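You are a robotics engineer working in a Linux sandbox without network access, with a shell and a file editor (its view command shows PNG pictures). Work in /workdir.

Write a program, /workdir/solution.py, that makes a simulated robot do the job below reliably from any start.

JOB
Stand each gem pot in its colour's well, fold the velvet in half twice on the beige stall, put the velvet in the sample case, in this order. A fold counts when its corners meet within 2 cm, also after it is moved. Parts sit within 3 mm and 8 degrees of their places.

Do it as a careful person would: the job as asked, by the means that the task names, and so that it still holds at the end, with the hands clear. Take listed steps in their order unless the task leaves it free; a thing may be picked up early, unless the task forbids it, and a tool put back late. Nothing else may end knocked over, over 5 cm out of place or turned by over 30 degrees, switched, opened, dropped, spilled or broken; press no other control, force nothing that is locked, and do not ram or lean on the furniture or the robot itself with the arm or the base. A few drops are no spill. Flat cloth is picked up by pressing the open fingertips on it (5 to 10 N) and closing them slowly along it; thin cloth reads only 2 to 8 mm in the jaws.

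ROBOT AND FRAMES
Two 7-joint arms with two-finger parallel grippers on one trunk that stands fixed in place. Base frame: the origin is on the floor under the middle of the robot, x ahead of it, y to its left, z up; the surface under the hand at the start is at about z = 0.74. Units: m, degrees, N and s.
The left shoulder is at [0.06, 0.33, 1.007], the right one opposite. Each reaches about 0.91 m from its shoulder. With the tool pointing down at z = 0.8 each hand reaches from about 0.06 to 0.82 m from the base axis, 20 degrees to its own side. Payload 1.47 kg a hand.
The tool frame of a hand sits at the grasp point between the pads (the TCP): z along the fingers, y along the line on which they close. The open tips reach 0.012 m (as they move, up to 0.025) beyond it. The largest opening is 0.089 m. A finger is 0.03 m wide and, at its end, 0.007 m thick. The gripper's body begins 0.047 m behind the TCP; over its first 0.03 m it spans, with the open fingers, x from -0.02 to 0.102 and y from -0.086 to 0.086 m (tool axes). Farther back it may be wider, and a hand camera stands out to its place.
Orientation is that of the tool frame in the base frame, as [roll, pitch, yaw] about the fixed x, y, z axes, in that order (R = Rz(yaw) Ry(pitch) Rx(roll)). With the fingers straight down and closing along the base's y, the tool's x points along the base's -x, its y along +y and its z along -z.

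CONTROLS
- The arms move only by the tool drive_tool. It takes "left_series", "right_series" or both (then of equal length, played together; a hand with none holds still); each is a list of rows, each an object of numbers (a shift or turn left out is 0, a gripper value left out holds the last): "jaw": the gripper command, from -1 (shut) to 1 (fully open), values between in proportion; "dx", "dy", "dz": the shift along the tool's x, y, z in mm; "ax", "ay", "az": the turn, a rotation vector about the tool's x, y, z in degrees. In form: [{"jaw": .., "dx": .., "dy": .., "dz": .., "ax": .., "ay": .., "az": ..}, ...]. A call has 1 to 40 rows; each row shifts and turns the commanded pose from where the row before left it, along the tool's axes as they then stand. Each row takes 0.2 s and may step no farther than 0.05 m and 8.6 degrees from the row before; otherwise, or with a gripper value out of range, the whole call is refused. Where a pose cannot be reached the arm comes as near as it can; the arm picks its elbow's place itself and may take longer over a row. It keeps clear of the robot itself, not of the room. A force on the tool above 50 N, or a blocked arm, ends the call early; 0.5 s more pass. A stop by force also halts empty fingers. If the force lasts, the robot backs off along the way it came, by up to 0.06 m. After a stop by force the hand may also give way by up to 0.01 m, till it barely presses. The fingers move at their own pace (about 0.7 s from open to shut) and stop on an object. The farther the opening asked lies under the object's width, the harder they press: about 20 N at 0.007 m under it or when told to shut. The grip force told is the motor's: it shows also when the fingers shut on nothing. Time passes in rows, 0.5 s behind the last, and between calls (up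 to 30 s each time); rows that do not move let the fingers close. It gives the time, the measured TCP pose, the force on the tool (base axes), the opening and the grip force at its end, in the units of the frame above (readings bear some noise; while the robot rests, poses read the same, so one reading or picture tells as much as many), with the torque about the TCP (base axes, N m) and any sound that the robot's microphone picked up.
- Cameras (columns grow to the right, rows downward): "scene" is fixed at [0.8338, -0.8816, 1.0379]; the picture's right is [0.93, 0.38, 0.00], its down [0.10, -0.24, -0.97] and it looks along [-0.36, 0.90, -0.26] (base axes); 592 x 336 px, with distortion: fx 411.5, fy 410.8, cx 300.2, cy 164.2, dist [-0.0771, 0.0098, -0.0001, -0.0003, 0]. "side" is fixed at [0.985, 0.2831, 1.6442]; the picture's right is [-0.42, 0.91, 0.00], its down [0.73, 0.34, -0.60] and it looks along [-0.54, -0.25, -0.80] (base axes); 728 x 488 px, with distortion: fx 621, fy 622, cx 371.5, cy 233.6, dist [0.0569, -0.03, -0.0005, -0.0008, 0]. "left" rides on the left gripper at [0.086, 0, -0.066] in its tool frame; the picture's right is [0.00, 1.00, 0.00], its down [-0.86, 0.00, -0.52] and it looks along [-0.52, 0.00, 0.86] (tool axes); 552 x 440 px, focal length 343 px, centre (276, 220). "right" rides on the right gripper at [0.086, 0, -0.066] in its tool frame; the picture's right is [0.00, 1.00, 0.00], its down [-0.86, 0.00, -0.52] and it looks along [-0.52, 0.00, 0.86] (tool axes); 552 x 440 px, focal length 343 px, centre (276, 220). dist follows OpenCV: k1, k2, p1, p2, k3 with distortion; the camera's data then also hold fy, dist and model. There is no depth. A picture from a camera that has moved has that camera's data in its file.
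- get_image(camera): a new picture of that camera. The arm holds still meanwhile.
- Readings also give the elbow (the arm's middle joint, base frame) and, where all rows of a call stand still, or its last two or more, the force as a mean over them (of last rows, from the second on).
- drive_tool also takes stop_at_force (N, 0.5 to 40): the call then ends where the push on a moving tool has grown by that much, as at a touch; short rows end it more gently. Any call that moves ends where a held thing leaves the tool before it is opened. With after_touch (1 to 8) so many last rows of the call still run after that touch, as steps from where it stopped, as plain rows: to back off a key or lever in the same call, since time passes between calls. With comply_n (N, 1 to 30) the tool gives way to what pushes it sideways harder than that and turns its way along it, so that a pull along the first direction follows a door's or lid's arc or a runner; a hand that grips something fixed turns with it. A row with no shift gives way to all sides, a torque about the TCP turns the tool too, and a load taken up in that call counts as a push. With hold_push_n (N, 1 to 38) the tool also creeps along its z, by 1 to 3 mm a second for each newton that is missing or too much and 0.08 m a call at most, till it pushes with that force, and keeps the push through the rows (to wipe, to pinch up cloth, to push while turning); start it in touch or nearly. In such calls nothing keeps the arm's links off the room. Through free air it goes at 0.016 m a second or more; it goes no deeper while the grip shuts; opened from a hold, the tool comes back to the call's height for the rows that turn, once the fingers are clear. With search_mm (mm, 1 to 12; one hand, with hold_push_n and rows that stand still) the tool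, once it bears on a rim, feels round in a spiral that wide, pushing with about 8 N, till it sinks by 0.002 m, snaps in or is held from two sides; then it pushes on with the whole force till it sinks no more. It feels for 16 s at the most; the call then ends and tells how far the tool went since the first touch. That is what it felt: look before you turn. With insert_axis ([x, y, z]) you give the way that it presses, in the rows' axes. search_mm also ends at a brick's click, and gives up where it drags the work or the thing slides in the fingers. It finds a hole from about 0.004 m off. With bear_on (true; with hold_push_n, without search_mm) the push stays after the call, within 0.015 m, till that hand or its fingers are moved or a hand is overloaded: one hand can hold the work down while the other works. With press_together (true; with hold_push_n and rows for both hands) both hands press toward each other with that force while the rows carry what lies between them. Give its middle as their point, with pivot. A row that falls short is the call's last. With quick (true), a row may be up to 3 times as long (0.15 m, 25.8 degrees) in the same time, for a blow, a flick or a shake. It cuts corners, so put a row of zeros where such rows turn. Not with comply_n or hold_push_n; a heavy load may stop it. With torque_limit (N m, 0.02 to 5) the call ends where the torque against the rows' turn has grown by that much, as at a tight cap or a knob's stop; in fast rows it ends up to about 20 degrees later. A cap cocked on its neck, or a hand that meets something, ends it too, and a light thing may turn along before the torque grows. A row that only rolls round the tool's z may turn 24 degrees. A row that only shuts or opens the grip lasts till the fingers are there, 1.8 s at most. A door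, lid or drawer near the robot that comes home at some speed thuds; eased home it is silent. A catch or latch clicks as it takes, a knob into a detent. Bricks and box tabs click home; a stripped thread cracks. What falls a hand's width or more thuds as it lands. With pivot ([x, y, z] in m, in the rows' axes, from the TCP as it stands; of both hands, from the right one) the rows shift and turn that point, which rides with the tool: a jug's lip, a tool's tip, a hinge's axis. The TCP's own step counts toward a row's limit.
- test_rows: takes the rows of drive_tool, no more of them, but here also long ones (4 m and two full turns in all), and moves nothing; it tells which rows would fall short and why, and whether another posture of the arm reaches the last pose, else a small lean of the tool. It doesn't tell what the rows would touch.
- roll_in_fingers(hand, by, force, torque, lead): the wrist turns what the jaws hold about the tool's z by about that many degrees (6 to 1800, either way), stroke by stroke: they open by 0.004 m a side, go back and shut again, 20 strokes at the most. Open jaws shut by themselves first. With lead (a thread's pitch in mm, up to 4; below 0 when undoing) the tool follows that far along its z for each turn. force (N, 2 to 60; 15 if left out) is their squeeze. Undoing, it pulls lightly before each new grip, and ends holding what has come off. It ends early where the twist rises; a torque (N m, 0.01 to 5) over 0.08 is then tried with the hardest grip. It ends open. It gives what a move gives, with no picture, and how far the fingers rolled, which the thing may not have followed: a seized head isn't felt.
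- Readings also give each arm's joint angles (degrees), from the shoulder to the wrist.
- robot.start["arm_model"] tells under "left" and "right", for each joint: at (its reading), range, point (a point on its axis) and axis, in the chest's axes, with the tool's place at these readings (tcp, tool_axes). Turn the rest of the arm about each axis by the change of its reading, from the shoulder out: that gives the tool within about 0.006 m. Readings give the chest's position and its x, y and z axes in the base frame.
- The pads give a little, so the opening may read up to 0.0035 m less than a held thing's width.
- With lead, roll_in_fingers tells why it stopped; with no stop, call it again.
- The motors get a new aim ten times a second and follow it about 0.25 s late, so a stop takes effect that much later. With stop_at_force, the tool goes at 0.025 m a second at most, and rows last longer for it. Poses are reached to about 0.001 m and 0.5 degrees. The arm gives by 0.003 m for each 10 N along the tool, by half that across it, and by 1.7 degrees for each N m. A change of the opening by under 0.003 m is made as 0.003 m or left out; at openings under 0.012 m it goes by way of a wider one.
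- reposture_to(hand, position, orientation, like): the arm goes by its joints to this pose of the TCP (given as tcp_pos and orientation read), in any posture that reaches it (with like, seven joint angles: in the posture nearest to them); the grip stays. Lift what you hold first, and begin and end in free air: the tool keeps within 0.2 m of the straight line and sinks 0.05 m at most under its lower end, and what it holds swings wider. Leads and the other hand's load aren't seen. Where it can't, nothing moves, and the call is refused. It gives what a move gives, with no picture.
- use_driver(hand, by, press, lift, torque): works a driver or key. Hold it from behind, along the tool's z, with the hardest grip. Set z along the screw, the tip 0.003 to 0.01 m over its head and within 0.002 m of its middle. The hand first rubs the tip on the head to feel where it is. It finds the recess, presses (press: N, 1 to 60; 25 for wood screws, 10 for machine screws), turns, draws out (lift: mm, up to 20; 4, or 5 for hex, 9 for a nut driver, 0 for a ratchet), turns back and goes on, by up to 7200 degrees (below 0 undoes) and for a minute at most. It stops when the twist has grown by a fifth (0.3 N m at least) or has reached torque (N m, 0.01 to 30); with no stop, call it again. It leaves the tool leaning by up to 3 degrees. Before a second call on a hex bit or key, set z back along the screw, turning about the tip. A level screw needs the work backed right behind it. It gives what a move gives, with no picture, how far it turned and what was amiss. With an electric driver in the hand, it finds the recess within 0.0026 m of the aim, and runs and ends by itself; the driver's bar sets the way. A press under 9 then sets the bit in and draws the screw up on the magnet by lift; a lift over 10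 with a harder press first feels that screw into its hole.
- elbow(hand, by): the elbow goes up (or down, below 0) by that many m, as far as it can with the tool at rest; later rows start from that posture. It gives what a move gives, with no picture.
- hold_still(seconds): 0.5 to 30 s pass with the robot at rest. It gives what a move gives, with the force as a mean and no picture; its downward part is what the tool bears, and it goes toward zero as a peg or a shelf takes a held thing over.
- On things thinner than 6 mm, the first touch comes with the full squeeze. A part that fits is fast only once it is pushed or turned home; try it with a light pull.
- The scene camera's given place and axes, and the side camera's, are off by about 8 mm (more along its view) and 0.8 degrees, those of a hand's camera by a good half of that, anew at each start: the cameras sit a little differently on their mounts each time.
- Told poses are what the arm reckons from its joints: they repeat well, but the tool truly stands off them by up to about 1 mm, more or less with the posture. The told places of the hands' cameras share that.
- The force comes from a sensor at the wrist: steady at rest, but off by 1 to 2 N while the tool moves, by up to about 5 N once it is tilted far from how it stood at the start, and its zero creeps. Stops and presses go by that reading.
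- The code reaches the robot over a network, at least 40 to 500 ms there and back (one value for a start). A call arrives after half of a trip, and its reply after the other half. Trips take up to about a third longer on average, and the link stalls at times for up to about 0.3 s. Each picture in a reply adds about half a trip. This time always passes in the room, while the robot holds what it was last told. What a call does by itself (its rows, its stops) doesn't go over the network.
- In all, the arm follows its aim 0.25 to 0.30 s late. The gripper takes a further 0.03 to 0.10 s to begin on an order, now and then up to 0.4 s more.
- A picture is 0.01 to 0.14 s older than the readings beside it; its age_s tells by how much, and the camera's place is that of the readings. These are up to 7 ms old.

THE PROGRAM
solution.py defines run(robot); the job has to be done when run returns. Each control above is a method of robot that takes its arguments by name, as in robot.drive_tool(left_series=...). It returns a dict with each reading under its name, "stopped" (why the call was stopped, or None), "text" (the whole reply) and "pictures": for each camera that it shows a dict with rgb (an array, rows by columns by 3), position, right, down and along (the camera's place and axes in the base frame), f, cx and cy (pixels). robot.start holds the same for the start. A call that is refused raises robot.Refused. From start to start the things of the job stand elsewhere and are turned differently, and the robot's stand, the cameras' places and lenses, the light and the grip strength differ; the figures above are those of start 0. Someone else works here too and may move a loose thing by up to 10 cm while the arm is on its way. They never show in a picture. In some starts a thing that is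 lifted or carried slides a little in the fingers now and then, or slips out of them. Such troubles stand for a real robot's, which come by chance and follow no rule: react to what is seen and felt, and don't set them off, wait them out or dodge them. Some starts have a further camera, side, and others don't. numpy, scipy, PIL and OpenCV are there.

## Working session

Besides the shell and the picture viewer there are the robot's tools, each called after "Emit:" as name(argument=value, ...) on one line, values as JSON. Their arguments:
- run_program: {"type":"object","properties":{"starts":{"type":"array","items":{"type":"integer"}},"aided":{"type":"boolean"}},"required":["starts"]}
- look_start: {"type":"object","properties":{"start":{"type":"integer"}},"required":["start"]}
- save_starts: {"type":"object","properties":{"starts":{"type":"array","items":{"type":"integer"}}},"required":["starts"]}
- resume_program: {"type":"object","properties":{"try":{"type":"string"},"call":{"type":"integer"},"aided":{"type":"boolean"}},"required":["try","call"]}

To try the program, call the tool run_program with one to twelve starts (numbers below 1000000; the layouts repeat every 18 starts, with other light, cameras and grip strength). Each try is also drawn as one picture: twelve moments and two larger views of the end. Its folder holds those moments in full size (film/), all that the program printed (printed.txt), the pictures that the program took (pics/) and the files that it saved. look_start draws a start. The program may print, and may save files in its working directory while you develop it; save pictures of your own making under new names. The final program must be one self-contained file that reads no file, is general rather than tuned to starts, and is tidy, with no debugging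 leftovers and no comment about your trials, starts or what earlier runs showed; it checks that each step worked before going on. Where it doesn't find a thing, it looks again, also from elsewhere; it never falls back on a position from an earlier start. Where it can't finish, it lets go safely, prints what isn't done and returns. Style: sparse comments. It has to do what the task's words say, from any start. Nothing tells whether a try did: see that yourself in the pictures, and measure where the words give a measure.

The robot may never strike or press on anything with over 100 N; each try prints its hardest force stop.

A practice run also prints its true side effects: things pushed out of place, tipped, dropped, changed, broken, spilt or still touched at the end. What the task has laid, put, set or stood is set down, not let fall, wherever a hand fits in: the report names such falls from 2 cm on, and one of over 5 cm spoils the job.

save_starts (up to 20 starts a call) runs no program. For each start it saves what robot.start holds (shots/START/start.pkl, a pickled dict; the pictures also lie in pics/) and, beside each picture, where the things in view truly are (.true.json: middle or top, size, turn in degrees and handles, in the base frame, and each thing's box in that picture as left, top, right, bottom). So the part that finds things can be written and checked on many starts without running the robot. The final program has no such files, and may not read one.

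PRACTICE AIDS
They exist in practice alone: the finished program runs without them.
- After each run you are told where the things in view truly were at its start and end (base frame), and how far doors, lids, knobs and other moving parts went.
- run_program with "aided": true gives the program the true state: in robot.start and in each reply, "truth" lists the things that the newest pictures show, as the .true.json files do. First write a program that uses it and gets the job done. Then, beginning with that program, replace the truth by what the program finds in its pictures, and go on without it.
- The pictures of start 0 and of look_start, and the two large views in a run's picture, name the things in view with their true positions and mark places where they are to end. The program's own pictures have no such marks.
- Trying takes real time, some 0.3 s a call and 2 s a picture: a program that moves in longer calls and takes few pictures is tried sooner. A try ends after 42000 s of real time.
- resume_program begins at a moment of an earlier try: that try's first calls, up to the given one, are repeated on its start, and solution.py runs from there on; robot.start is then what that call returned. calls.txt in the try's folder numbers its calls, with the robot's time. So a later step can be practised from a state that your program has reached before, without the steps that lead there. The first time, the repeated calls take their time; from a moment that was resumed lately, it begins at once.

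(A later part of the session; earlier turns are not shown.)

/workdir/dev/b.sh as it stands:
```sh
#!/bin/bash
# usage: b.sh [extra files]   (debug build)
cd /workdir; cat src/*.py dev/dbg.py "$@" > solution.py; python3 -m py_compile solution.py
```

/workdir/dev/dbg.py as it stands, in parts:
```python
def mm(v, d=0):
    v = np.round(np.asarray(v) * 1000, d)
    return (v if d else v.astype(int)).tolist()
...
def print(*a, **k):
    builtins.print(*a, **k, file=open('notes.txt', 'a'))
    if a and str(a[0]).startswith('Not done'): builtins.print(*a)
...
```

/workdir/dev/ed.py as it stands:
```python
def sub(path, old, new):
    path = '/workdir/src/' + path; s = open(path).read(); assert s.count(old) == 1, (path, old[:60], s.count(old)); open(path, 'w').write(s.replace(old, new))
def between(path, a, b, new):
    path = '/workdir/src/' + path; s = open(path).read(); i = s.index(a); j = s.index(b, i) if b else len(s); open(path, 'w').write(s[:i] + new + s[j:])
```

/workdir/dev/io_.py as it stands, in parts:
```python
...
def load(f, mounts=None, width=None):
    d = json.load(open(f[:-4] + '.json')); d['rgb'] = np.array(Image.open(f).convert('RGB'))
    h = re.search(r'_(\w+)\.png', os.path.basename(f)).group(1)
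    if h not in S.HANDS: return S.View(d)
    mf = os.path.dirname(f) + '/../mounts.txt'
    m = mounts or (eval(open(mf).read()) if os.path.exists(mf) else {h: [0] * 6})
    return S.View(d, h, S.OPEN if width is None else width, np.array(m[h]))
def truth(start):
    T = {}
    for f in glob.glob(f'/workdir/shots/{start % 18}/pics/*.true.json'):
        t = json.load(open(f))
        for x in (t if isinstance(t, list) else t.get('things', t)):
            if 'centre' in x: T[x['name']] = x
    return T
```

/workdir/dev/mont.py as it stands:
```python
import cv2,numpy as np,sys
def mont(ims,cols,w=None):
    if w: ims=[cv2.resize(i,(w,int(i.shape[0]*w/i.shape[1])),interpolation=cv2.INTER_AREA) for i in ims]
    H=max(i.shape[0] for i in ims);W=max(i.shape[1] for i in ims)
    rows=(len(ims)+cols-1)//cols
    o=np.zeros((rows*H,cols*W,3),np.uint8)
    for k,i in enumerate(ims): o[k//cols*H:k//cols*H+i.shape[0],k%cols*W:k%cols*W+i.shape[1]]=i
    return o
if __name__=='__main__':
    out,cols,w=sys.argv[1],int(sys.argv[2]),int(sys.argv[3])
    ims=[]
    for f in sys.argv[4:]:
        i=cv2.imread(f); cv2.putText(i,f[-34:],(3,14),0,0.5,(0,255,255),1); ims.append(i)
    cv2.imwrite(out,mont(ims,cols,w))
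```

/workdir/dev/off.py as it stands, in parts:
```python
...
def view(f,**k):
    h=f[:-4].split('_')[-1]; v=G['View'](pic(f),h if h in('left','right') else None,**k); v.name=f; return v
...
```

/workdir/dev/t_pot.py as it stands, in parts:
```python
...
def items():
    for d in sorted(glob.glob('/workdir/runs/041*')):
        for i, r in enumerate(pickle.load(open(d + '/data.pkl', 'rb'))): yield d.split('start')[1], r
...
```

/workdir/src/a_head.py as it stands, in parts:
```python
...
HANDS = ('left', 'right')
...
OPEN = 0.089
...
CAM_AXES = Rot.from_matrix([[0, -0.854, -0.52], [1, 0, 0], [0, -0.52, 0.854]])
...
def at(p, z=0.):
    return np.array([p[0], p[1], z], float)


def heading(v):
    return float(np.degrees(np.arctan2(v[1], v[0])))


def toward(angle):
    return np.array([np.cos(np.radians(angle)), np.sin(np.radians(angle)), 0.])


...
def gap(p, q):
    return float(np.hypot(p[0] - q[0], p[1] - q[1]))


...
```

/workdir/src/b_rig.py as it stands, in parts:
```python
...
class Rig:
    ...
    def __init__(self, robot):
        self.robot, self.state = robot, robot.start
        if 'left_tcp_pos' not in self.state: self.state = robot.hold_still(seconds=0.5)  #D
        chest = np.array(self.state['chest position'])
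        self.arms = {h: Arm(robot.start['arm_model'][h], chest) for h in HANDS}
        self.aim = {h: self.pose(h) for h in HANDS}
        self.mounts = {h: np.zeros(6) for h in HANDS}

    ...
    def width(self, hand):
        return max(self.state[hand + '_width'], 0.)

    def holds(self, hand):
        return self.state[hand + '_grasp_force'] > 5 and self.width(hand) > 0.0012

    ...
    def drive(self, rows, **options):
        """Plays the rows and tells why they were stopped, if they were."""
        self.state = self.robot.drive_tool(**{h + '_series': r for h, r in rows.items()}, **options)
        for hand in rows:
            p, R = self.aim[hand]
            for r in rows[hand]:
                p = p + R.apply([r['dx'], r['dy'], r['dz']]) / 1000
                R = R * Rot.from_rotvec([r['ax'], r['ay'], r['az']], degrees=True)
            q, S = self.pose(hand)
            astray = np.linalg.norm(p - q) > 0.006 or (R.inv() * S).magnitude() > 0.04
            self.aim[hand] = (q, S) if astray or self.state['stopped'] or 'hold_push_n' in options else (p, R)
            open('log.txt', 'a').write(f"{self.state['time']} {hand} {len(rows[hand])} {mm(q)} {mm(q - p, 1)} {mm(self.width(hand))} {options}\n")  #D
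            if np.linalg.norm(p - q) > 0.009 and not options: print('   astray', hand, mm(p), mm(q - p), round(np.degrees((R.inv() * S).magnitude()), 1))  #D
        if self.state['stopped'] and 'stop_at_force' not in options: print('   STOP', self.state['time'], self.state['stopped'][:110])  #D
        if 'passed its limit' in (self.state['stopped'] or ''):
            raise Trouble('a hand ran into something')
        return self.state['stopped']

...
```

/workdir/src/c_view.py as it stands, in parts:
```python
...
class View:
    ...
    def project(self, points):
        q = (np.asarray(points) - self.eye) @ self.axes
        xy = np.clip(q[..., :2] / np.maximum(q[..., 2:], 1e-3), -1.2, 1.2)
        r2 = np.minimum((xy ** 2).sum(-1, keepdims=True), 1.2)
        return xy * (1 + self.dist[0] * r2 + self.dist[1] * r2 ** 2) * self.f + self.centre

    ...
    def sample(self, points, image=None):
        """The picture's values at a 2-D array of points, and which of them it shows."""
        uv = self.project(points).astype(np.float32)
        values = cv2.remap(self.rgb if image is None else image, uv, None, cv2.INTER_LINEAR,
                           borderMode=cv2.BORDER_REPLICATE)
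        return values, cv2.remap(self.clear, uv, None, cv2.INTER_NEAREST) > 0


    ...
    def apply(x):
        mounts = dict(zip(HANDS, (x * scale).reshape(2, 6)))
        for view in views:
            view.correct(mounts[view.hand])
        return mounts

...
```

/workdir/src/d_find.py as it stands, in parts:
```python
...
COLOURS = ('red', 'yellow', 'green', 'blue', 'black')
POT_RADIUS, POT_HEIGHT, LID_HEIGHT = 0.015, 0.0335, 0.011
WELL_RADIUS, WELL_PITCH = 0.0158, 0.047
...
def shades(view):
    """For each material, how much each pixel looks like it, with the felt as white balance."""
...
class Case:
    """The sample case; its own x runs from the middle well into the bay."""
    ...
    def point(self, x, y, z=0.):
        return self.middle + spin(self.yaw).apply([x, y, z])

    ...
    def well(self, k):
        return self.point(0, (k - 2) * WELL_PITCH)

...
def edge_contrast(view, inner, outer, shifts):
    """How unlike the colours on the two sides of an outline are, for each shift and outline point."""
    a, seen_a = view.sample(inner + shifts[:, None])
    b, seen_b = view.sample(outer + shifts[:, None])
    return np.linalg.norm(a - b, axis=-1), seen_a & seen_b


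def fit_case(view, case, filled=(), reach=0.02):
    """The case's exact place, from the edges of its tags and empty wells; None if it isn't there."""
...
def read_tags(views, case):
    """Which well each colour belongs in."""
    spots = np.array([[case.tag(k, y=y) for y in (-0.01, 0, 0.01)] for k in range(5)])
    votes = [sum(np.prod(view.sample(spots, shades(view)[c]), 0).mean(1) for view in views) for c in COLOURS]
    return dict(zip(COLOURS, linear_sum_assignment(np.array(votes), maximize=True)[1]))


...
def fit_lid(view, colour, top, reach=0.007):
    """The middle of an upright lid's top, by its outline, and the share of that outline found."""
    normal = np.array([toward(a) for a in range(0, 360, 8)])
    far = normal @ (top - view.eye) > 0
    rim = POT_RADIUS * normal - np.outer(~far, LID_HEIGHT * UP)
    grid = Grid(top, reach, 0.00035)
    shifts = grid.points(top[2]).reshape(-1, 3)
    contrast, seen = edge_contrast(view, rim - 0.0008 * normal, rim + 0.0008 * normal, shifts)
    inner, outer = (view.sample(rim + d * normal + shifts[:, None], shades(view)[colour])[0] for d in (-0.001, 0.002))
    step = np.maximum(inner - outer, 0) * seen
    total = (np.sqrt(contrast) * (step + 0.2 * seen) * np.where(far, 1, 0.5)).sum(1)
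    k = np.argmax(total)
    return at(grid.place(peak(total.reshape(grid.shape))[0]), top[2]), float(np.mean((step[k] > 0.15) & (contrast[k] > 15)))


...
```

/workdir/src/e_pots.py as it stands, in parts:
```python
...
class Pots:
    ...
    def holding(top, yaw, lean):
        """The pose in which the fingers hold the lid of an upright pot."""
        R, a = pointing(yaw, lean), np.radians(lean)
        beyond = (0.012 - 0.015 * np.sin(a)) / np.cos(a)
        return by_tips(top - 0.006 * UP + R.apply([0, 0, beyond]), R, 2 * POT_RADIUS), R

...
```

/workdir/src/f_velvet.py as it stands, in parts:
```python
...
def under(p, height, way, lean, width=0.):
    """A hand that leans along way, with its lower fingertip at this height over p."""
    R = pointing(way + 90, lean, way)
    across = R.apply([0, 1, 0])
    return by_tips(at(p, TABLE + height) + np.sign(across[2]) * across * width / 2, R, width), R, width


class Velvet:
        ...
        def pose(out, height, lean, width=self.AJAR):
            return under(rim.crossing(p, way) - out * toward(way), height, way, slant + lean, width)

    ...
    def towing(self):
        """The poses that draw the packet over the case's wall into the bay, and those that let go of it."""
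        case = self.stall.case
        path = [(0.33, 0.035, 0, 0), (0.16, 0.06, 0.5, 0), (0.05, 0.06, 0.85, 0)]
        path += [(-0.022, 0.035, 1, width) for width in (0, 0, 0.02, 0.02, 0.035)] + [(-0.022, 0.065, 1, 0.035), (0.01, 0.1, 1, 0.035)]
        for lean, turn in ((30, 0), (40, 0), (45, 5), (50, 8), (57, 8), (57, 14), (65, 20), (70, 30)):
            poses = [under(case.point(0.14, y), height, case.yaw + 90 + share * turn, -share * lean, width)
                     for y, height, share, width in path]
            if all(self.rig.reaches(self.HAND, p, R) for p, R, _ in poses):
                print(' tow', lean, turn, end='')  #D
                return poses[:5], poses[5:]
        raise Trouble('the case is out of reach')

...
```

View /tmp/m.png

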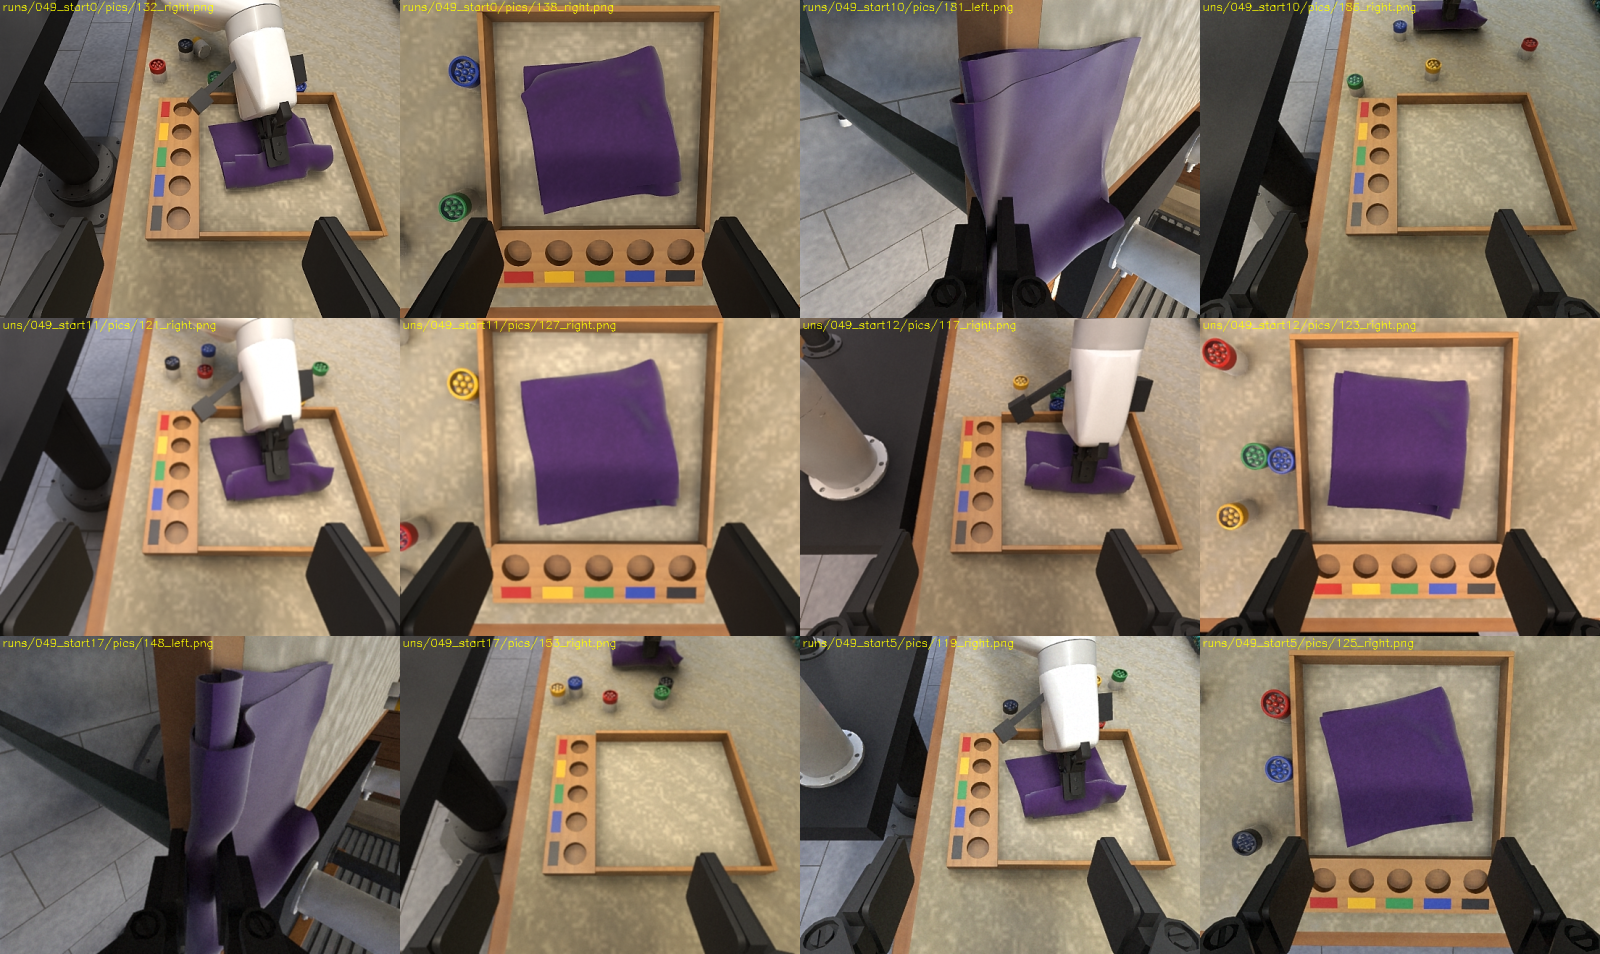

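```bash
cd /workdir/dev && python3 - <<'E'
from ed import *
sub('b_rig.py', "return self.state[hand + '_grasp_force'] > 5 and self.width(hand) > 0.0012", "return self.width(hand) > 1.2 * self.asked[hand] + 0.0012")
sub('b_rig.py', "        self.mounts = {h", "        self.asked = dict.fromkeys(HANDS, OPEN)\n        self.mounts = {h")
sub('b_rig.py', "            q, S = self.pose(hand)\n", "                if 'jaw' in r:\n                    self.asked[hand] = (r['jaw'] + 1) / 2 * OPEN\n            q, S = self.pose(hand)\n")
between('f_velvet.py', "        path += [(-0.022", "                     for y, height, share", '''        path += [(-0.018, 0.035, 1, width) for width in (0, 0, 0.02, 0.02, 0.035)] + [(-0.018, 0.065, 1, 0.035), (0.01, 0.1, 1, 0.035)]
        for lean, turn, x in ((30, 0, 0.14), (40, 0, 0.137), (50, 0, 0.133), (57, 0, 0.13), (63, 0, 0.128),
                              (63, 4, 0.13), (63, 8, 0.135), (65, 14, 0.14), (70, 25, 0.14)):
            poses = [under(case.point(x, y), height, case.yaw + 90 + share * turn, -share * lean, width)
''')
E
cd ..; python3 - <<'E'
import re,glob,numpy as np
rows=[]
for d in sorted(glob.glob('runs/04[234]_*')):
    t=open(d+'/notes.txt').read(); out=[]
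    for m in re.finditer(r'(\w+) (-?\d+) (\d+) lid (\[.*?\]) ([\d.]+) moved \d+\n.*?case (None|\((\[.*?\]).*?) was (\[.*?\])\n\s+pot-well (\[.*?\]) depth (-?[\d.]+)',t):
        c,yaw,lean,lid,found,_,case,was,pw,depth=m.groups()
        rows.append((d,c,int(yaw),int(lean),eval(lid),float(found),eval(case or 'None'),eval(was),eval(pw),float(depth)))
        out.append(f"{c[:3]}{yaw}/{lean} c{case} p{pw}{'S' if float(depth)>4 else ''}".replace(', ',','))
    print(d[5:],' | '.join(out))
ok=[r for r in rows if r[6]]
for name,k in (('lid',4),('case',6),('was',7),('pot-well',8)): a=np.array([r[k] for r in ok]); print(name,np.median(a,0).round(2),(1.48*np.median(abs(a-np.median(a,0)),0)).round(2))
print(len(rows),sum(r[9]>4 for r in rows))
E
```

```text
042_start0 red-90/0 c[1.3,-1.7] p[0.3,1.0]S | yel-90/0 c[1.4,-1.3] p[0.3,0.0]
042_start11 red-90/0 c[-0.3,-0.4] p[-1.7,1.0] | yel-90/0 c[-0.4,-0.9] p[-0.7,1.0]
042_start12 red-90/0 c[0.5,-0.3] p[0.3,0.0]
042_start16 red-90/0 c[0.2,-1.4] p[0.3,0.0]
042_start7 red-90/0 c[-0.0,-0.8] p[0.3,1.0]S | yel75/24 c[0.3,0.4] p[0.3,1.0]
042_start9 red-90/0 c[0.4,0.3] p[0.3,1.0]
043_start0 red-90/0 c[2.0,-1.7] p[1.3,0.0]S | yel-90/0 c[1.6,-2.2] p[0.3,0.0] | gre-90/0 c[1.9,-2.3] p[1.3,0.0]S | blu-90/0 c[0.6,-2.3] p[-0.7,-1.0] | bla-90/0 c[0.8,-2.1] p[0.3,1.0] | bla-90/0 c[0.4,-2.1] p[0.3,-1.0] | blu-90/0 c[0.8,-1.1] p[0.3,0.0] | bla-90/0 c[1.1,-1.4] p[0.3,1.0]S
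043_start12 red-90/0 c[0.2,-0.1] p[-0.7,1.0] | yel-90/0 c[0.1,-0.1] p[0.3,0.0] | blu-90/0 c[0.1,-0.2] p[0.3,-0.0]
043_start7 red-90/0 c[0.3,-0.8] p[0.3,1.0]S | yel-90/0 c[-0.5,-1.4] p[-0.5,0.1]S | gre-90/0 c[0.6,-1.2] p[1.3,0.1] | blu-90/0 c[0.5,-0.9] p[1.1,-0.9] | bla-90/0 c[0.9,-1.0] p[1.9,-1.0] | blu-90/0 c[0.8,-0.9] p[2.1,0.1]S
043_start9 red-90/0 c[-0.1,0.2] p[0.3,1.0]S
044_start0 red-45/0 c[1.8,-1.2] p[0.3,0.0] | gre-90/0 c[1.5,-1.8] p[1.3,0.0]S | bla-90/0 c[0.3,-1.6] p[-0.7,0.0] | blu-90/0 c[0.8,-1.0] p[0.3,0.0] | yel-90/0 c[1.3,-0.5] p[0.3,1.0]
044_start10 gre-90/0 c[0.6,-0.5] p[1.3,-1.0] | yel-90/0 c[-0.0,0.2] p[-0.7,1.0]S | red0/12 c[0.7,1.0] p[0.3,2.0]S | bla-90/0 c[0.4,-0.1] p[-0.5,0.1]S | blu-90/0 c[1.2,-0.3] p[1.6,0.1]S
044_start11 red-90/0 c[-0.4,-0.7] p[-0.7,0.0] | gre0/0 c[-0.5,-0.8] p[1.3,0.0]S | bla-90/0 c[-0.2,-0.1] p[0.3,1.0]S | yel-90/0 c[-0.5,-0.5] p[-0.7,0.0] | blu-90/0 c[-0.8,-0.5] p[-0.7,-0.0]
044_start16 red0/12 c[0.4,-0.8] p[0.3,1.0]S | blu-90/0 c[-0.6,-1.4] p[-0.7,-1.0] | bla-90/0 c[-0.3,-0.6] p[0.3,1.0] | yel-45/12 c[0.1,-0.6] p[-0.7,1.0] | gre-90/0 c[0.0,-0.9] p[0.3,0.0]S
044_start17 red-90/0 c[0.4,-0.2] p[0.3,1.0] | gre-90/0 c[0.6,-0.3] p[0.3,-1.0] | yel-90/0 c[0.2,-0.1] p[0.3,0.0] | blu-90/0 c[0.3,-0.1] p[1.3,-1.0] | bla-90/0 c[0.5,0.5] p[0.3,3.0]S
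044_start3 
044_start7 gre-90/0 c[0.0,-0.5] p[0.3,1.0]S | bla-90/0 c[-0.6,-0.2] p[0.3,1.0] | yel-90/0 c[-0.6,0.0] p[-0.7,1.0] | blu-90/0 c[-0.7,0.1] p[-0.7,1.0] | red-90/0 c[-0.5,-0.3] p[-0.7,1.0]
044_start9 gre-90/0 c[-0.4,0.3] p[-0.7,1.0] | red-90/0 c[0.3,-0.3] p[1.3,0.0] | yel-90/0 c[0.3,-0.4] p[0.3,0.0] | blu-90/0 c[-0.2,0.3] p[1.3,1.0]S | bla-90/0 c[0.0,-0.1] p[-1.1,1.0]
lid [ 0.1 -1.1] [0.89 0.59]
case [ 0.3 -0.5] [0.67 0.59]
was [-0.1 -0.5] [0.89 0.59]
pot-well [0.3 0.1] [0.59 1.33]
62 21
```

```bash
cd /workdir; grep -h -A1 "pot-well" runs/044_*/notes.txt | grep -B1 searched | grep -v "^--" | paste - - | cut -c1-140 | head -16; grep -h "pot-well" runs/044_start7/notes.txt; grep -h " lid " runs/04[234]*/notes.txt | awk '{print $1,$7,$9}' | sort | awk '{a[$1]=a[$1]" "$2"/"$3} END{for(k in a) print k,a[k]}'; head -12 runs/044_start3/notes.txt; ls runs/044_start3/pics | grep png | head -22 | tr '\n' ' '
```

```text
   pot-well [-0.7, 1.0] depth 10.3 [0.2, -0.2, -0.1]	   searched [0.3, 0.6, -0.9]
   pot-well [0.3, 2.0] depth 15.7 [0.1, 0.2, 0.1]	   searched [-0.3, 0.3, 4.2]
   pot-well [-0.5, 0.1] depth 10.8 [0.0, -0.2, -0.4]	   searched [0.5, -1.1, -0.9]
   pot-well [0.3, 1.0] depth 10.6 [-0.2, 0.1, 0.3]	   searched [-0.2, -0.1, -0.7]
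   pot-well [0.3, 0.0] depth 5.5 [-0.3, -0.2, 0.0]	   searched [0.8, 0.0, 5.7]
   pot-well [0.3, 1.0] depth 10.3 [0.1, -0.1, -0.1]	   searched [0.4, -0.4, -1.9]
   pot-well [1.3, 1.0] depth 10.4 [-0.3, 0.2, 0.3]	   searched [0.5, 0.3, -0.1]
   pot-well [0.3, 1.0] depth 10.3 [0.1, -0.1, -0.1]
   pot-well [0.3, 1.0] depth -0.1 [-0.1, -0.5, 0.4]
   pot-well [-0.7, 1.0] depth 0.1 [0.1, -0.4, 0.5]
   pot-well [-0.7, 1.0] depth 0.0 [0.1, -0.4, 0.2]
   pot-well [-0.7, 1.0] depth -0.2 [0.2, -0.2, 0.6]
red  0.0/9 0.69/1 0.69/1 0.71/1 0.71/1 0.73/1 0.76/1 0.76/2 0.8/1 0.82/1 0.84/0 0.89/1 0.93/1 0.93/1 0.93/1 0.93/1 0.93/1 0.93/1 0.96/1 0.96/1 0.96/1 0.96/2 0.98/1 0.98/1 0.98/2 1.0/1 1.0/1 1.0/1 1.0/1 1.0/4 1.0/4
yellow  0.0/7 0.0/7 0.24/6 0.53/2 0.53/2 0.53/2 0.53/2 0.53/2 0.53/7 0.56/2 0.56/2 0.56/2 0.56/3 0.6/1 0.76/1 0.76/1 0.78/1 0.8/2 0.82/1 0.87/1 0.91/1 0.93/0 0.93/1 0.96/0 0.96/1 0.96/1 0.96/3 0.98/1 0.98/1 1.0/0 1.0/1 1.0/1 1.0/1 1.0/1 1.0/2 1.0/3 1.0/3 1.0/4
black  0.0/4 0.0/4 0.0/6 0.6/3 0.6/3 0.6/3 0.62/3 0.64/8 0.87/1 0.89/1 0.89/2 0.98/1 1.0/1 1.0/1 1.0/1 1.0/2 1.0/2 1.0/2 1.0/4
green  0.53/1 0.76/2 0.82/1 0.82/3 0.87/1 0.89/1 0.89/2 0.91/0 0.93/1 0.93/3 0.96/4 1.0/1 1.0/1 1.0/1 1.0/1 1.0/2 1.0/3 1.0/4
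blue  0.13/7 0.53/1 0.58/1 0.6/1 0.69/1 0.73/1 0.8/0 0.84/1 0.84/1 0.89/2 0.89/2 0.91/1 0.91/1 0.91/2 0.93/1 0.96/1 0.96/1 0.96/2 0.96/4 1.0/1 1.0/1
rims [-101, 922, 0] 180.0 90.3
yellow -90 0 lid [-0.6, -0.9] 0.56 moved 3
   cand [434, -118, 756] 0.5 tilt 1 share 0.69
  fit yellow [432, -118, 757] tilt 1 to 51 share 0 | err [-2, 0, 0] [-2, 0, 0] true tilt 0 yaw -145.0
yellow -90 0 lid [-0.8, -0.8] 0.6 moved 1
   cand [434, -118, 756] 0.48 tilt 23 share 0.65
  fit yellow [428, -116, 757] tilt 23 to -9 share 0 | err [-6, 2, 0] [-6, 2, 0] true tilt 0 yaw -145.0
  righting 23 -> 0 -90 12 [ 0.  0. -1.]
   turned ([4, -1, 23], 23) 0.0295   cand [631, -317, 768] 0.76 tilt 12 share 0.7
  fit yellow [631, -313, 762] tilt 12 to -127 share 0 | err [0, 4, -1] [-1, 2, 0] true tilt 0 yaw 135.0
yellow -90 0 lid [-0.3, -0.1] 0.53 moved 2
   cand [632, -317, 768] 0.79 tilt 6 share 0.64
000_left.png 000_right.png 000_scene.png 000_side.png 004_left.png 007_left.png 011_left.png 015_right.png 018_right.png 021_right.png 025_right.png 028_left.png 033_right.png 038_right.png 040_right.png 043_right.png 047_right.png 052_right.png 054_right.png 057_right.png 073_right.png 075_right.png 
```

```bash
cd /workdir; cat dev/io_.py; grep -n "lid .* 0\.\(5[0-9]\|6\|6[0-9]\) moved" runs/04[234]*/notes.txt | cut -c6-90 | awk -F: '{print $1,$3}' | sort -u -k1,2; ls runs/044_start3/pics | grep -c true; cat runs/044_start3/pics/033_right.json | head -c 600
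```

```text
import json, glob, os, re, sys, numpy as np
from PIL import Image
sys.path.insert(0, '/workdir')
import solution as S
def load(f, mounts=None, width=None):
    d = json.load(open(f[:-4] + '.json')); d['rgb'] = np.array(Image.open(f).convert('RGB'))
    h = re.search(r'_(\w+)\.png', os.path.basename(f)).group(1)
    if h not in S.HANDS: return S.View(d)
    mf = os.path.dirname(f) + '/../mounts.txt'
    m = mounts or (eval(open(mf).read()) if os.path.exists(mf) else {h: [0] * 6})
    return S.View(d, h, S.OPEN if width is None else width, np.array(m[h]))
def truth(start):
    T = {}
    for f in glob.glob(f'/workdir/shots/{start % 18}/pics/*.true.json'):
        t = json.load(open(f))
        for x in (t if isinstance(t, list) else t.get('things', t)):
            if 'centre' in x: T[x['name']] = x
    return T
042_start7/notes.txt red -90 0 lid [-0.5, -1.2] 0.69 moved 1
043_start0/notes.txt black -90 0 lid [1.5, -2.6] 0.6 moved 3
043_start7/notes.txt blue -90 0 lid [-0.1, -0.9] 0.6 moved 1
043_start7/notes.txt yellow -90 0 lid [-0.7, -2.4] 0.53 moved 7
044_start11/notes.txt green 0 0 lid [1.2, -1.3] 0.53 moved 1
044_start17/notes.txt black -90 0 lid [-0.1, -1.7] 0.64 moved 8
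044_start3/notes.txt yellow -90 0 lid [-0.6, -0.9] 0.56 moved 3
044_start9/notes.txt red -90 0 lid [-0.6, -0.7] 0.69 moved 1
0
{"position": [0.4319, -0.2026, 0.9022], "right": [-1.0, -0.0034, 0.003], "down": [-0.0013, 0.8548, 0.5191], "along": [-0.0043, 0.5191, -0.8547], "f": 342.6, "cx": 276.0, "cy": 220.0, "age_s": 0.024}
```

```bash
cd /workdir; dev/b.sh; cat > dev/t_pick.py <<'E'
from io_ import *
import cv2
from mont import mont
def picks(pattern):
    for d in sorted(glob.glob('/workdir/runs/' + pattern)):
        rows = re.findall(r'(\w+) (-?\d+) (\d+) lid (\[.*?\]) ([\d.]+) moved (\d+)', open(d + '/notes.txt').read())
        fs = []
        for f in sorted(glob.glob(d + '/pics/*_right.png')):
            j = json.load(open(f[:-4] + '.json')); R = S.Rot.from_matrix(np.array([j['right'], j['down'], j['along']]).T) * S.CAM_AXES.inv()
            p = np.array(j['position']) - R.apply(S.CAM_AT); lean = np.degrees(np.arccos(-R.apply(S.UP)[2])); yaw = S.heading(R.apply([1, 0, 0]))
            top = p - S.Pots.holding(np.zeros(3), yaw, lean)[0] - 0.055 * S.UP
            if min(abs(top[2] - 0.7735), abs(top[2] - 0.7795)) < 0.002 and lean < 47: fs.append((f, top))
        if len(fs) == len(rows):
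            for (f, top), r in zip(fs, rows): yield f, top, r[0], float(r[4]), eval(r[3])
if __name__ == '__main__':
    ims = []
    for f, top, c, found, err in picks('04[234]*'):
        if found < 0.7 and ('start3' not in f or '033' in f):
            v = load(f, width=0.07); u, w = v.project(top).astype(int); sl = np.s_[w - 70:w + 90, u - 70:u + 70]
            im = np.hstack([v.rgb[sl][..., ::-1], np.dstack([S.shades(v)[c][sl] * 255] * 3)]).astype(np.uint8)
            cv2.putText(im, f'{f[14:25]} {c} {found}', (2, 12), 0, 0.45, (0, 255, 255), 1); ims.append(im)
    cv2.imwrite('/tmp/m.png', mont(ims, 5))
E
cd dev; python3 t_pick.py
```

```text
(no output)
```

View /tmp/m.png

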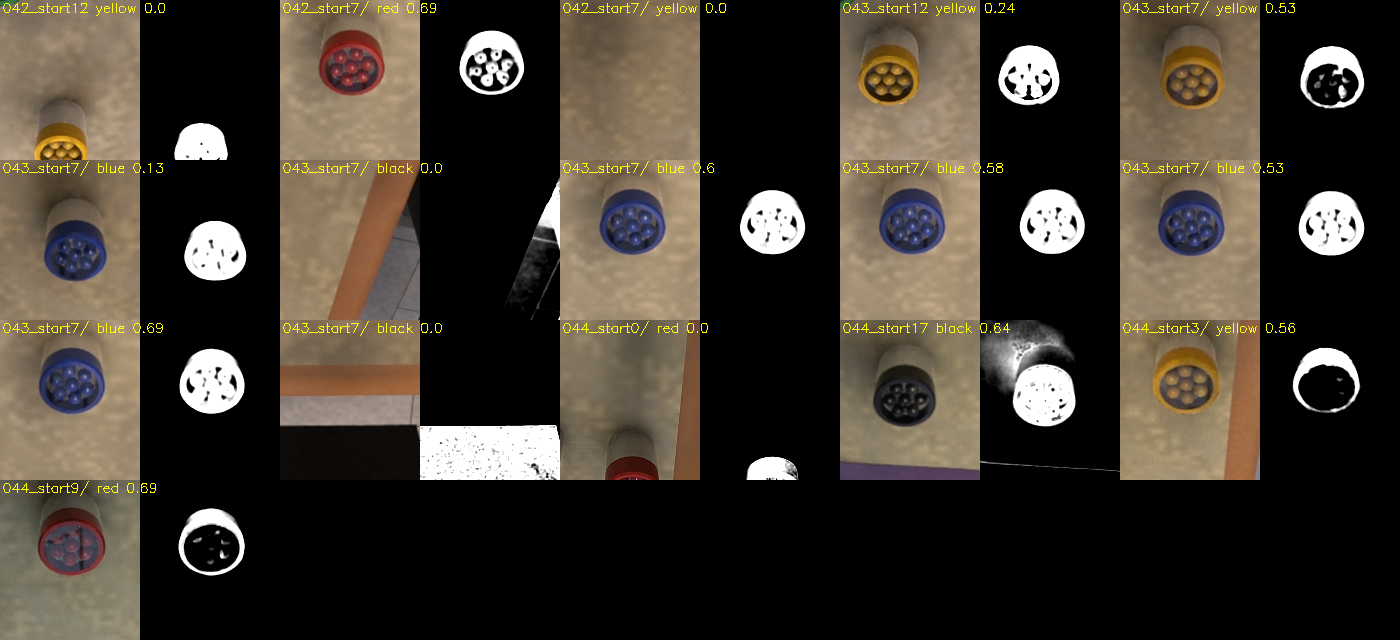

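```bash
cd /workdir/dev; cat > t_pick2.py <<'E'
from t_pick import *
ims = []; offs = []
ang = np.arange(0, 360, 15)
for f, top, c, found, err in picks('04[234]*'):
    if found < 0.5: continue
    v = load(f, width=0.07); t, fo = S.fit_lid(v, c, top)
    normal = np.array([S.toward(a + S.heading(t - v.eye)) for a in ang]); far = np.cos(np.radians(ang)) > -0.01
    rim = t + S.POT_RADIUS * normal - np.outer(~far, S.LID_HEIGHT * S.UP)
    d = np.arange(-0.003, 0.0031, 0.0002); val = v.sample(rim[:, None] + d[:, None] * normal[:, None])[0]
    g = np.linalg.norm(val[:, 4:] - val[:, :-4], axis=-1); offs.append(d[2:-2][g.argmax(1)] * 1000)
    if len(ims) < 8 and (found < 0.7 and 'start3' not in f or len(offs) % 30 == 0):
        u, w = v.project(top).astype(int); im = cv2.resize(v.rgb[w - 60:w + 40, u - 50:u + 50, ::-1].astype(np.uint8), None, fx=4, fy=4, interpolation=cv2.INTER_CUBIC)
        for q in (v.project(rim) - (u - 50, w - 60) + 0.5) * 4: cv2.circle(im, tuple(q.astype(int)), 1, (255, 255, 255), -1)
        ims.append(im)
print(len(offs), np.median(offs, 0).round(1))
cv2.imwrite('/tmp/m.png', mont(ims, 4))
E
python3 t_pick2.py
```

```text
92 [-1.2 -0.7 -1.3 -0.6 -0.4 -0.2 -0.2 -0.6 -0.2 -0.4 -0.4 -0.4 -0.4 -0.5
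 -0.4 -0.4 -0.4 -0.6 -0.4 -0.4 -1.4 -2.4 -2.2 -2.1]
```

View /tmp/m.png

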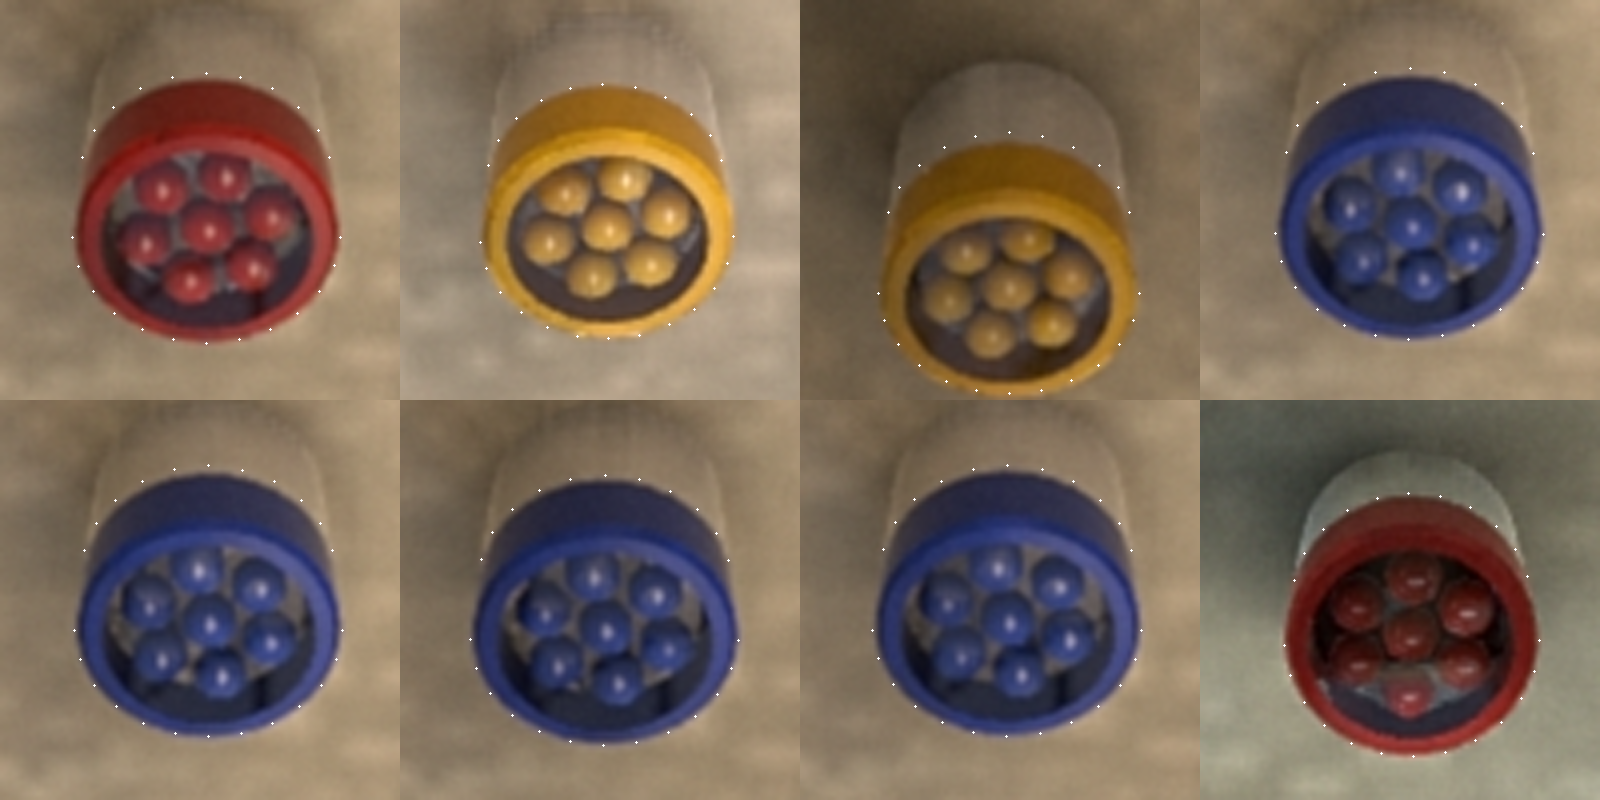

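```bash
cd /workdir/dev; cat > t_pick3.py <<'E'
from t_pick import *
data = []
for f, top, c, found, err in picks('04[234]*'):
    v = load(f, width=0.07); t, fo = S.fit_lid(v, c, top); data.append((v, c, top, t - np.r_[err, 0] / 1000, found))
for r, h, dz in ((0.015, 0.011, 0), (0.0147, 0.010, 0), (0.0147, 0.0095, 0), (0.0147, 0.0095, -0.0007), (0.0148, 0.009, -0.0007), (0.0148, 0.0095, -0.001), (0.0149, 0.0095, -0.0015)):
    S.POT_RADIUS, S.LID_HEIGHT = r, h
    res = [(S.fit_lid(v, c, top + dz * S.UP), true, found) for v, c, top, true, found in data]
    e = np.array([(t - true)[:2] * 1000 for (t, _), true, f in res if f > 0.5]); fo = np.sort([x for (_, x), _, f in res if f > 0.5])
    print(r, h, dz, np.median(e, 0).round(2), e.std(0).round(2), fo[:6].round(2), np.median(fo).round(2), [round(x, 2) for (_, x), _, f in res if 0 < f <= 0.5])
E
python3 t_pick3.py
```

```text
0.015 0.011 0 [-0.1 -0.8] [0.63 0.58] [0.53 0.53 0.53 0.53 0.53 0.53] 0.93 [0.27, 0.13]
0.0147 0.01 0 [-0.07 -0.96] [0.63 0.64] [0.78 0.89 0.89 0.89 0.91 0.91] 1.0 [0.29, 0.11]
0.0147 0.0095 0 [-0.08 -1.05] [0.65 0.65] [0.8  0.89 0.89 0.91 0.91 0.91] 1.0 [0.29, 0.11]
0.0147 0.0095 -0.0007 [-0.08 -0.57] [0.62 0.65] [0.82 0.91 0.91 0.93 0.93 0.93] 1.0 [0.29, 0.11]
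0.0148 0.009 -0.0007 [-0.09 -0.68] [0.62 0.64] [0.8  0.87 0.91 0.91 0.93 0.93] 1.0 [0.29, 0.11]
0.0148 0.0095 -0.001 [-0.09 -0.38] [0.59 0.65] [0.8  0.8  0.89 0.89 0.91 0.93] 1.0 [0.31, 0.18]
0.0149 0.0095 -0.0015 [-0.1  -0.06] [0.58 0.66] [0.51 0.78 0.87 0.91 0.91 0.93] 1.0 [0.24, 0.18]
```

```bash
cd /workdir/dev; python3 - <<'E'
from ed import *
sub('d_find.py', "0.015, 0.0335, 0.011", "0.0147, 0.033, 0.0095")
between('d_find.py', "    contrast, seen = edge_contrast(view, rim - 0.0008", "    step = np.maximum(inner", '''    pixel = normal * np.linalg.norm(top - view.eye) / view.f[0]
    contrast, seen = edge_contrast(view, rim - 1.6 * pixel, rim + 1.6 * pixel, shifts)
    inner, outer = (view.sample(rim + d * pixel + shifts[:, None], shades(view)[colour])[0] for d in (-1.8, 4))
''')
E
./b.sh; cat > t_seat.py <<'E'
from io_ import *
import cv2
from mont import mont
ims = []
for d in sorted(glob.glob('/workdir/runs/' + sys.argv[1])):
    notes = open(d + '/notes.txt').read()
    if 'open' not in notes and 'start16' not in d: continue
    start = int(d.split('start')[1]); T = truth(start); c0 = T['sample case']['centre']; case = S.Case((c0[0] - 0.1113, c0[1]), 0)
    fs = sorted(glob.glob(d + '/pics/*_right.png')); js = [json.load(open(f[:-4] + '.json')) for f in fs]
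    hit = [np.array(j['position']) + 0.28 * np.array(j['along']) for j in js]
    idx = [i for i in range(len(fs) - 3) if all(np.linalg.norm(h - S.at(case.middle, 0.74)) < 0.009 for h in hit[i:i + 4])]
    if not idx: continue
    views = [load(f) for f in fs[idx[-1]:idx[-1] + 4]]
    case = S.fit_case(views[0], case, range(5)); wells = S.read_tags(views[:1], case)
    print(d[14:], [np.round(v.eye - case.middle, 2)[:2].tolist() for v in views])
    for c in S.COLOURS:
        seat = S.at(case.well(wells[c]), S.Pots.SEATED)
        print('  ', c, [(S.mm(S.gap(t, seat), 1), round(f, 2)) for t, f in (S.fit_lid(v, c, seat) for v in views)])
    if 'start16' in d or 'start0' in d: ims += [v.rgb[40:380, 106:446, ::-1].astype(np.uint8) for v in views]
cv2.imwrite('/tmp/m.png', mont(ims[-8:], 4))
E
python3 t_seat.py '044*'
```

```text
044_start0 [[0.0, -0.09], [0.0, -0.15], [0.15, 0.0], [-0.0, 0.15]]
   red [(0.5, 0.51), (1.0, 0.56), (3.7, 0.51), (0.5, 1.0)]
   yellow [(0.6, 1.0), (0.4, 0.96), (2.7, 0.71), (1.7, 0.71)]
   green [(0.4, 0.87), (0.8, 0.93), (3.7, 0.67), (1.3, 0.84)]
   blue [(0.8, 1.0), (2.6, 0.53), (4.2, 0.49), (1.0, 0.71)]
   black [(1.1, 0.78), (1.0, 0.82), (2.1, 0.29), (1.3, 0.51)]
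044_start10 [[-0.0, -0.1], [-0.0, -0.15], [0.15, -0.0], [0.0, 0.15]]
   red [(1.4, 0.53), (0.9, 0.58), (4.6, 0.53), (0.9, 1.0)]
   yellow [(0.2, 0.87), (0.6, 0.93), (1.6, 0.71), (0.8, 0.82)]
   green [(0.6, 0.76), (1.0, 0.58), (4.6, 0.78), (1.2, 0.98)]
   blue [(0.6, 1.0), (0.3, 0.62), (4.9, 0.56), (3.0, 0.71)]
   black [(0.6, 0.96), (0.5, 0.67), (0.9, 0.38), (0.4, 0.51)]
044_start11 [[-0.0, -0.08], [-0.0, -0.13], [0.13, -0.0], [0.0, 0.13]]
   red [(0.3, 0.56), (0.7, 0.69), (1.6, 0.67), (0.5, 1.0)]
   yellow [(0.5, 1.0), (0.5, 1.0), (0.3, 0.69), (0.3, 1.0)]
   green [(0.1, 0.98), (0.3, 0.84), (4.7, 0.67), (1.9, 0.44)]
   blue [(0.3, 1.0), (0.1, 0.64), (4.7, 0.76), (2.2, 0.58)]
   black [(0.7, 0.58), (0.7, 1.0), (1.6, 0.31), (1.3, 0.49)]
044_start16 [[0.0, -0.09], [-0.0, -0.14], [0.14, 0.0], [-0.0, 0.14]]
   red [(1.4, 0.8), (0.1, 0.58), (2.8, 0.69), (1.2, 1.0)]
   yellow [(0.9, 1.0), (1.4, 1.0), (1.9, 0.71), (2.9, 0.38)]
   green [(1.4, 0.89), (1.2, 0.93), (4.7, 0.8), (2.8, 0.4)]
   blue [(0.3, 1.0), (0.5, 0.69), (4.2, 0.56), (2.2, 0.62)]
   black [(0.7, 0.67), (1.6, 0.93), (2.7, 0.27), (1.8, 0.51)]
044_start7 [[-0.0, -0.09], [-0.0, -0.15], [0.15, -0.0], [0.0, 0.15]]
   red [(0.9, 0.67), (0.7, 0.47), (2.0, 0.47), (0.5, 1.0)]
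   yellow [(0.5, 0.91), (0.9, 0.93), (1.1, 0.69), (0.7, 0.87)]
   green [(0.4, 0.82), (0.3, 0.89), (3.7, 0.82), (0.4, 0.93)]
   blue [(0.6, 1.0), (0.2, 0.58), (3.8, 0.53), (2.7, 0.49)]
   black [(1.1, 0.56), (1.1, 0.67), (2.9, 0.27), (1.4, 0.49)]
044_start9 [[0.0, -0.09], [0.0, -0.14], [0.14, 0.0], [-0.0, 0.14]]
   red [(0.5, 0.42), (0.8, 0.53), (2.5, 0.4), (1.0, 1.0)]
   yellow [(0.8, 1.0), (0.9, 0.73), (1.6, 0.71), (1.2, 0.96)]
   green [(0.7, 0.78), (0.9, 0.62), (5.0, 0.82), (1.4, 1.0)]
   blue [(0.7, 1.0), (0.7, 0.64), (5.3, 0.53), (1.0, 0.87)]
   black [(1.3, 0.96), (1.1, 0.69), (2.0, 0.31), (4.0, 0.56)]
```

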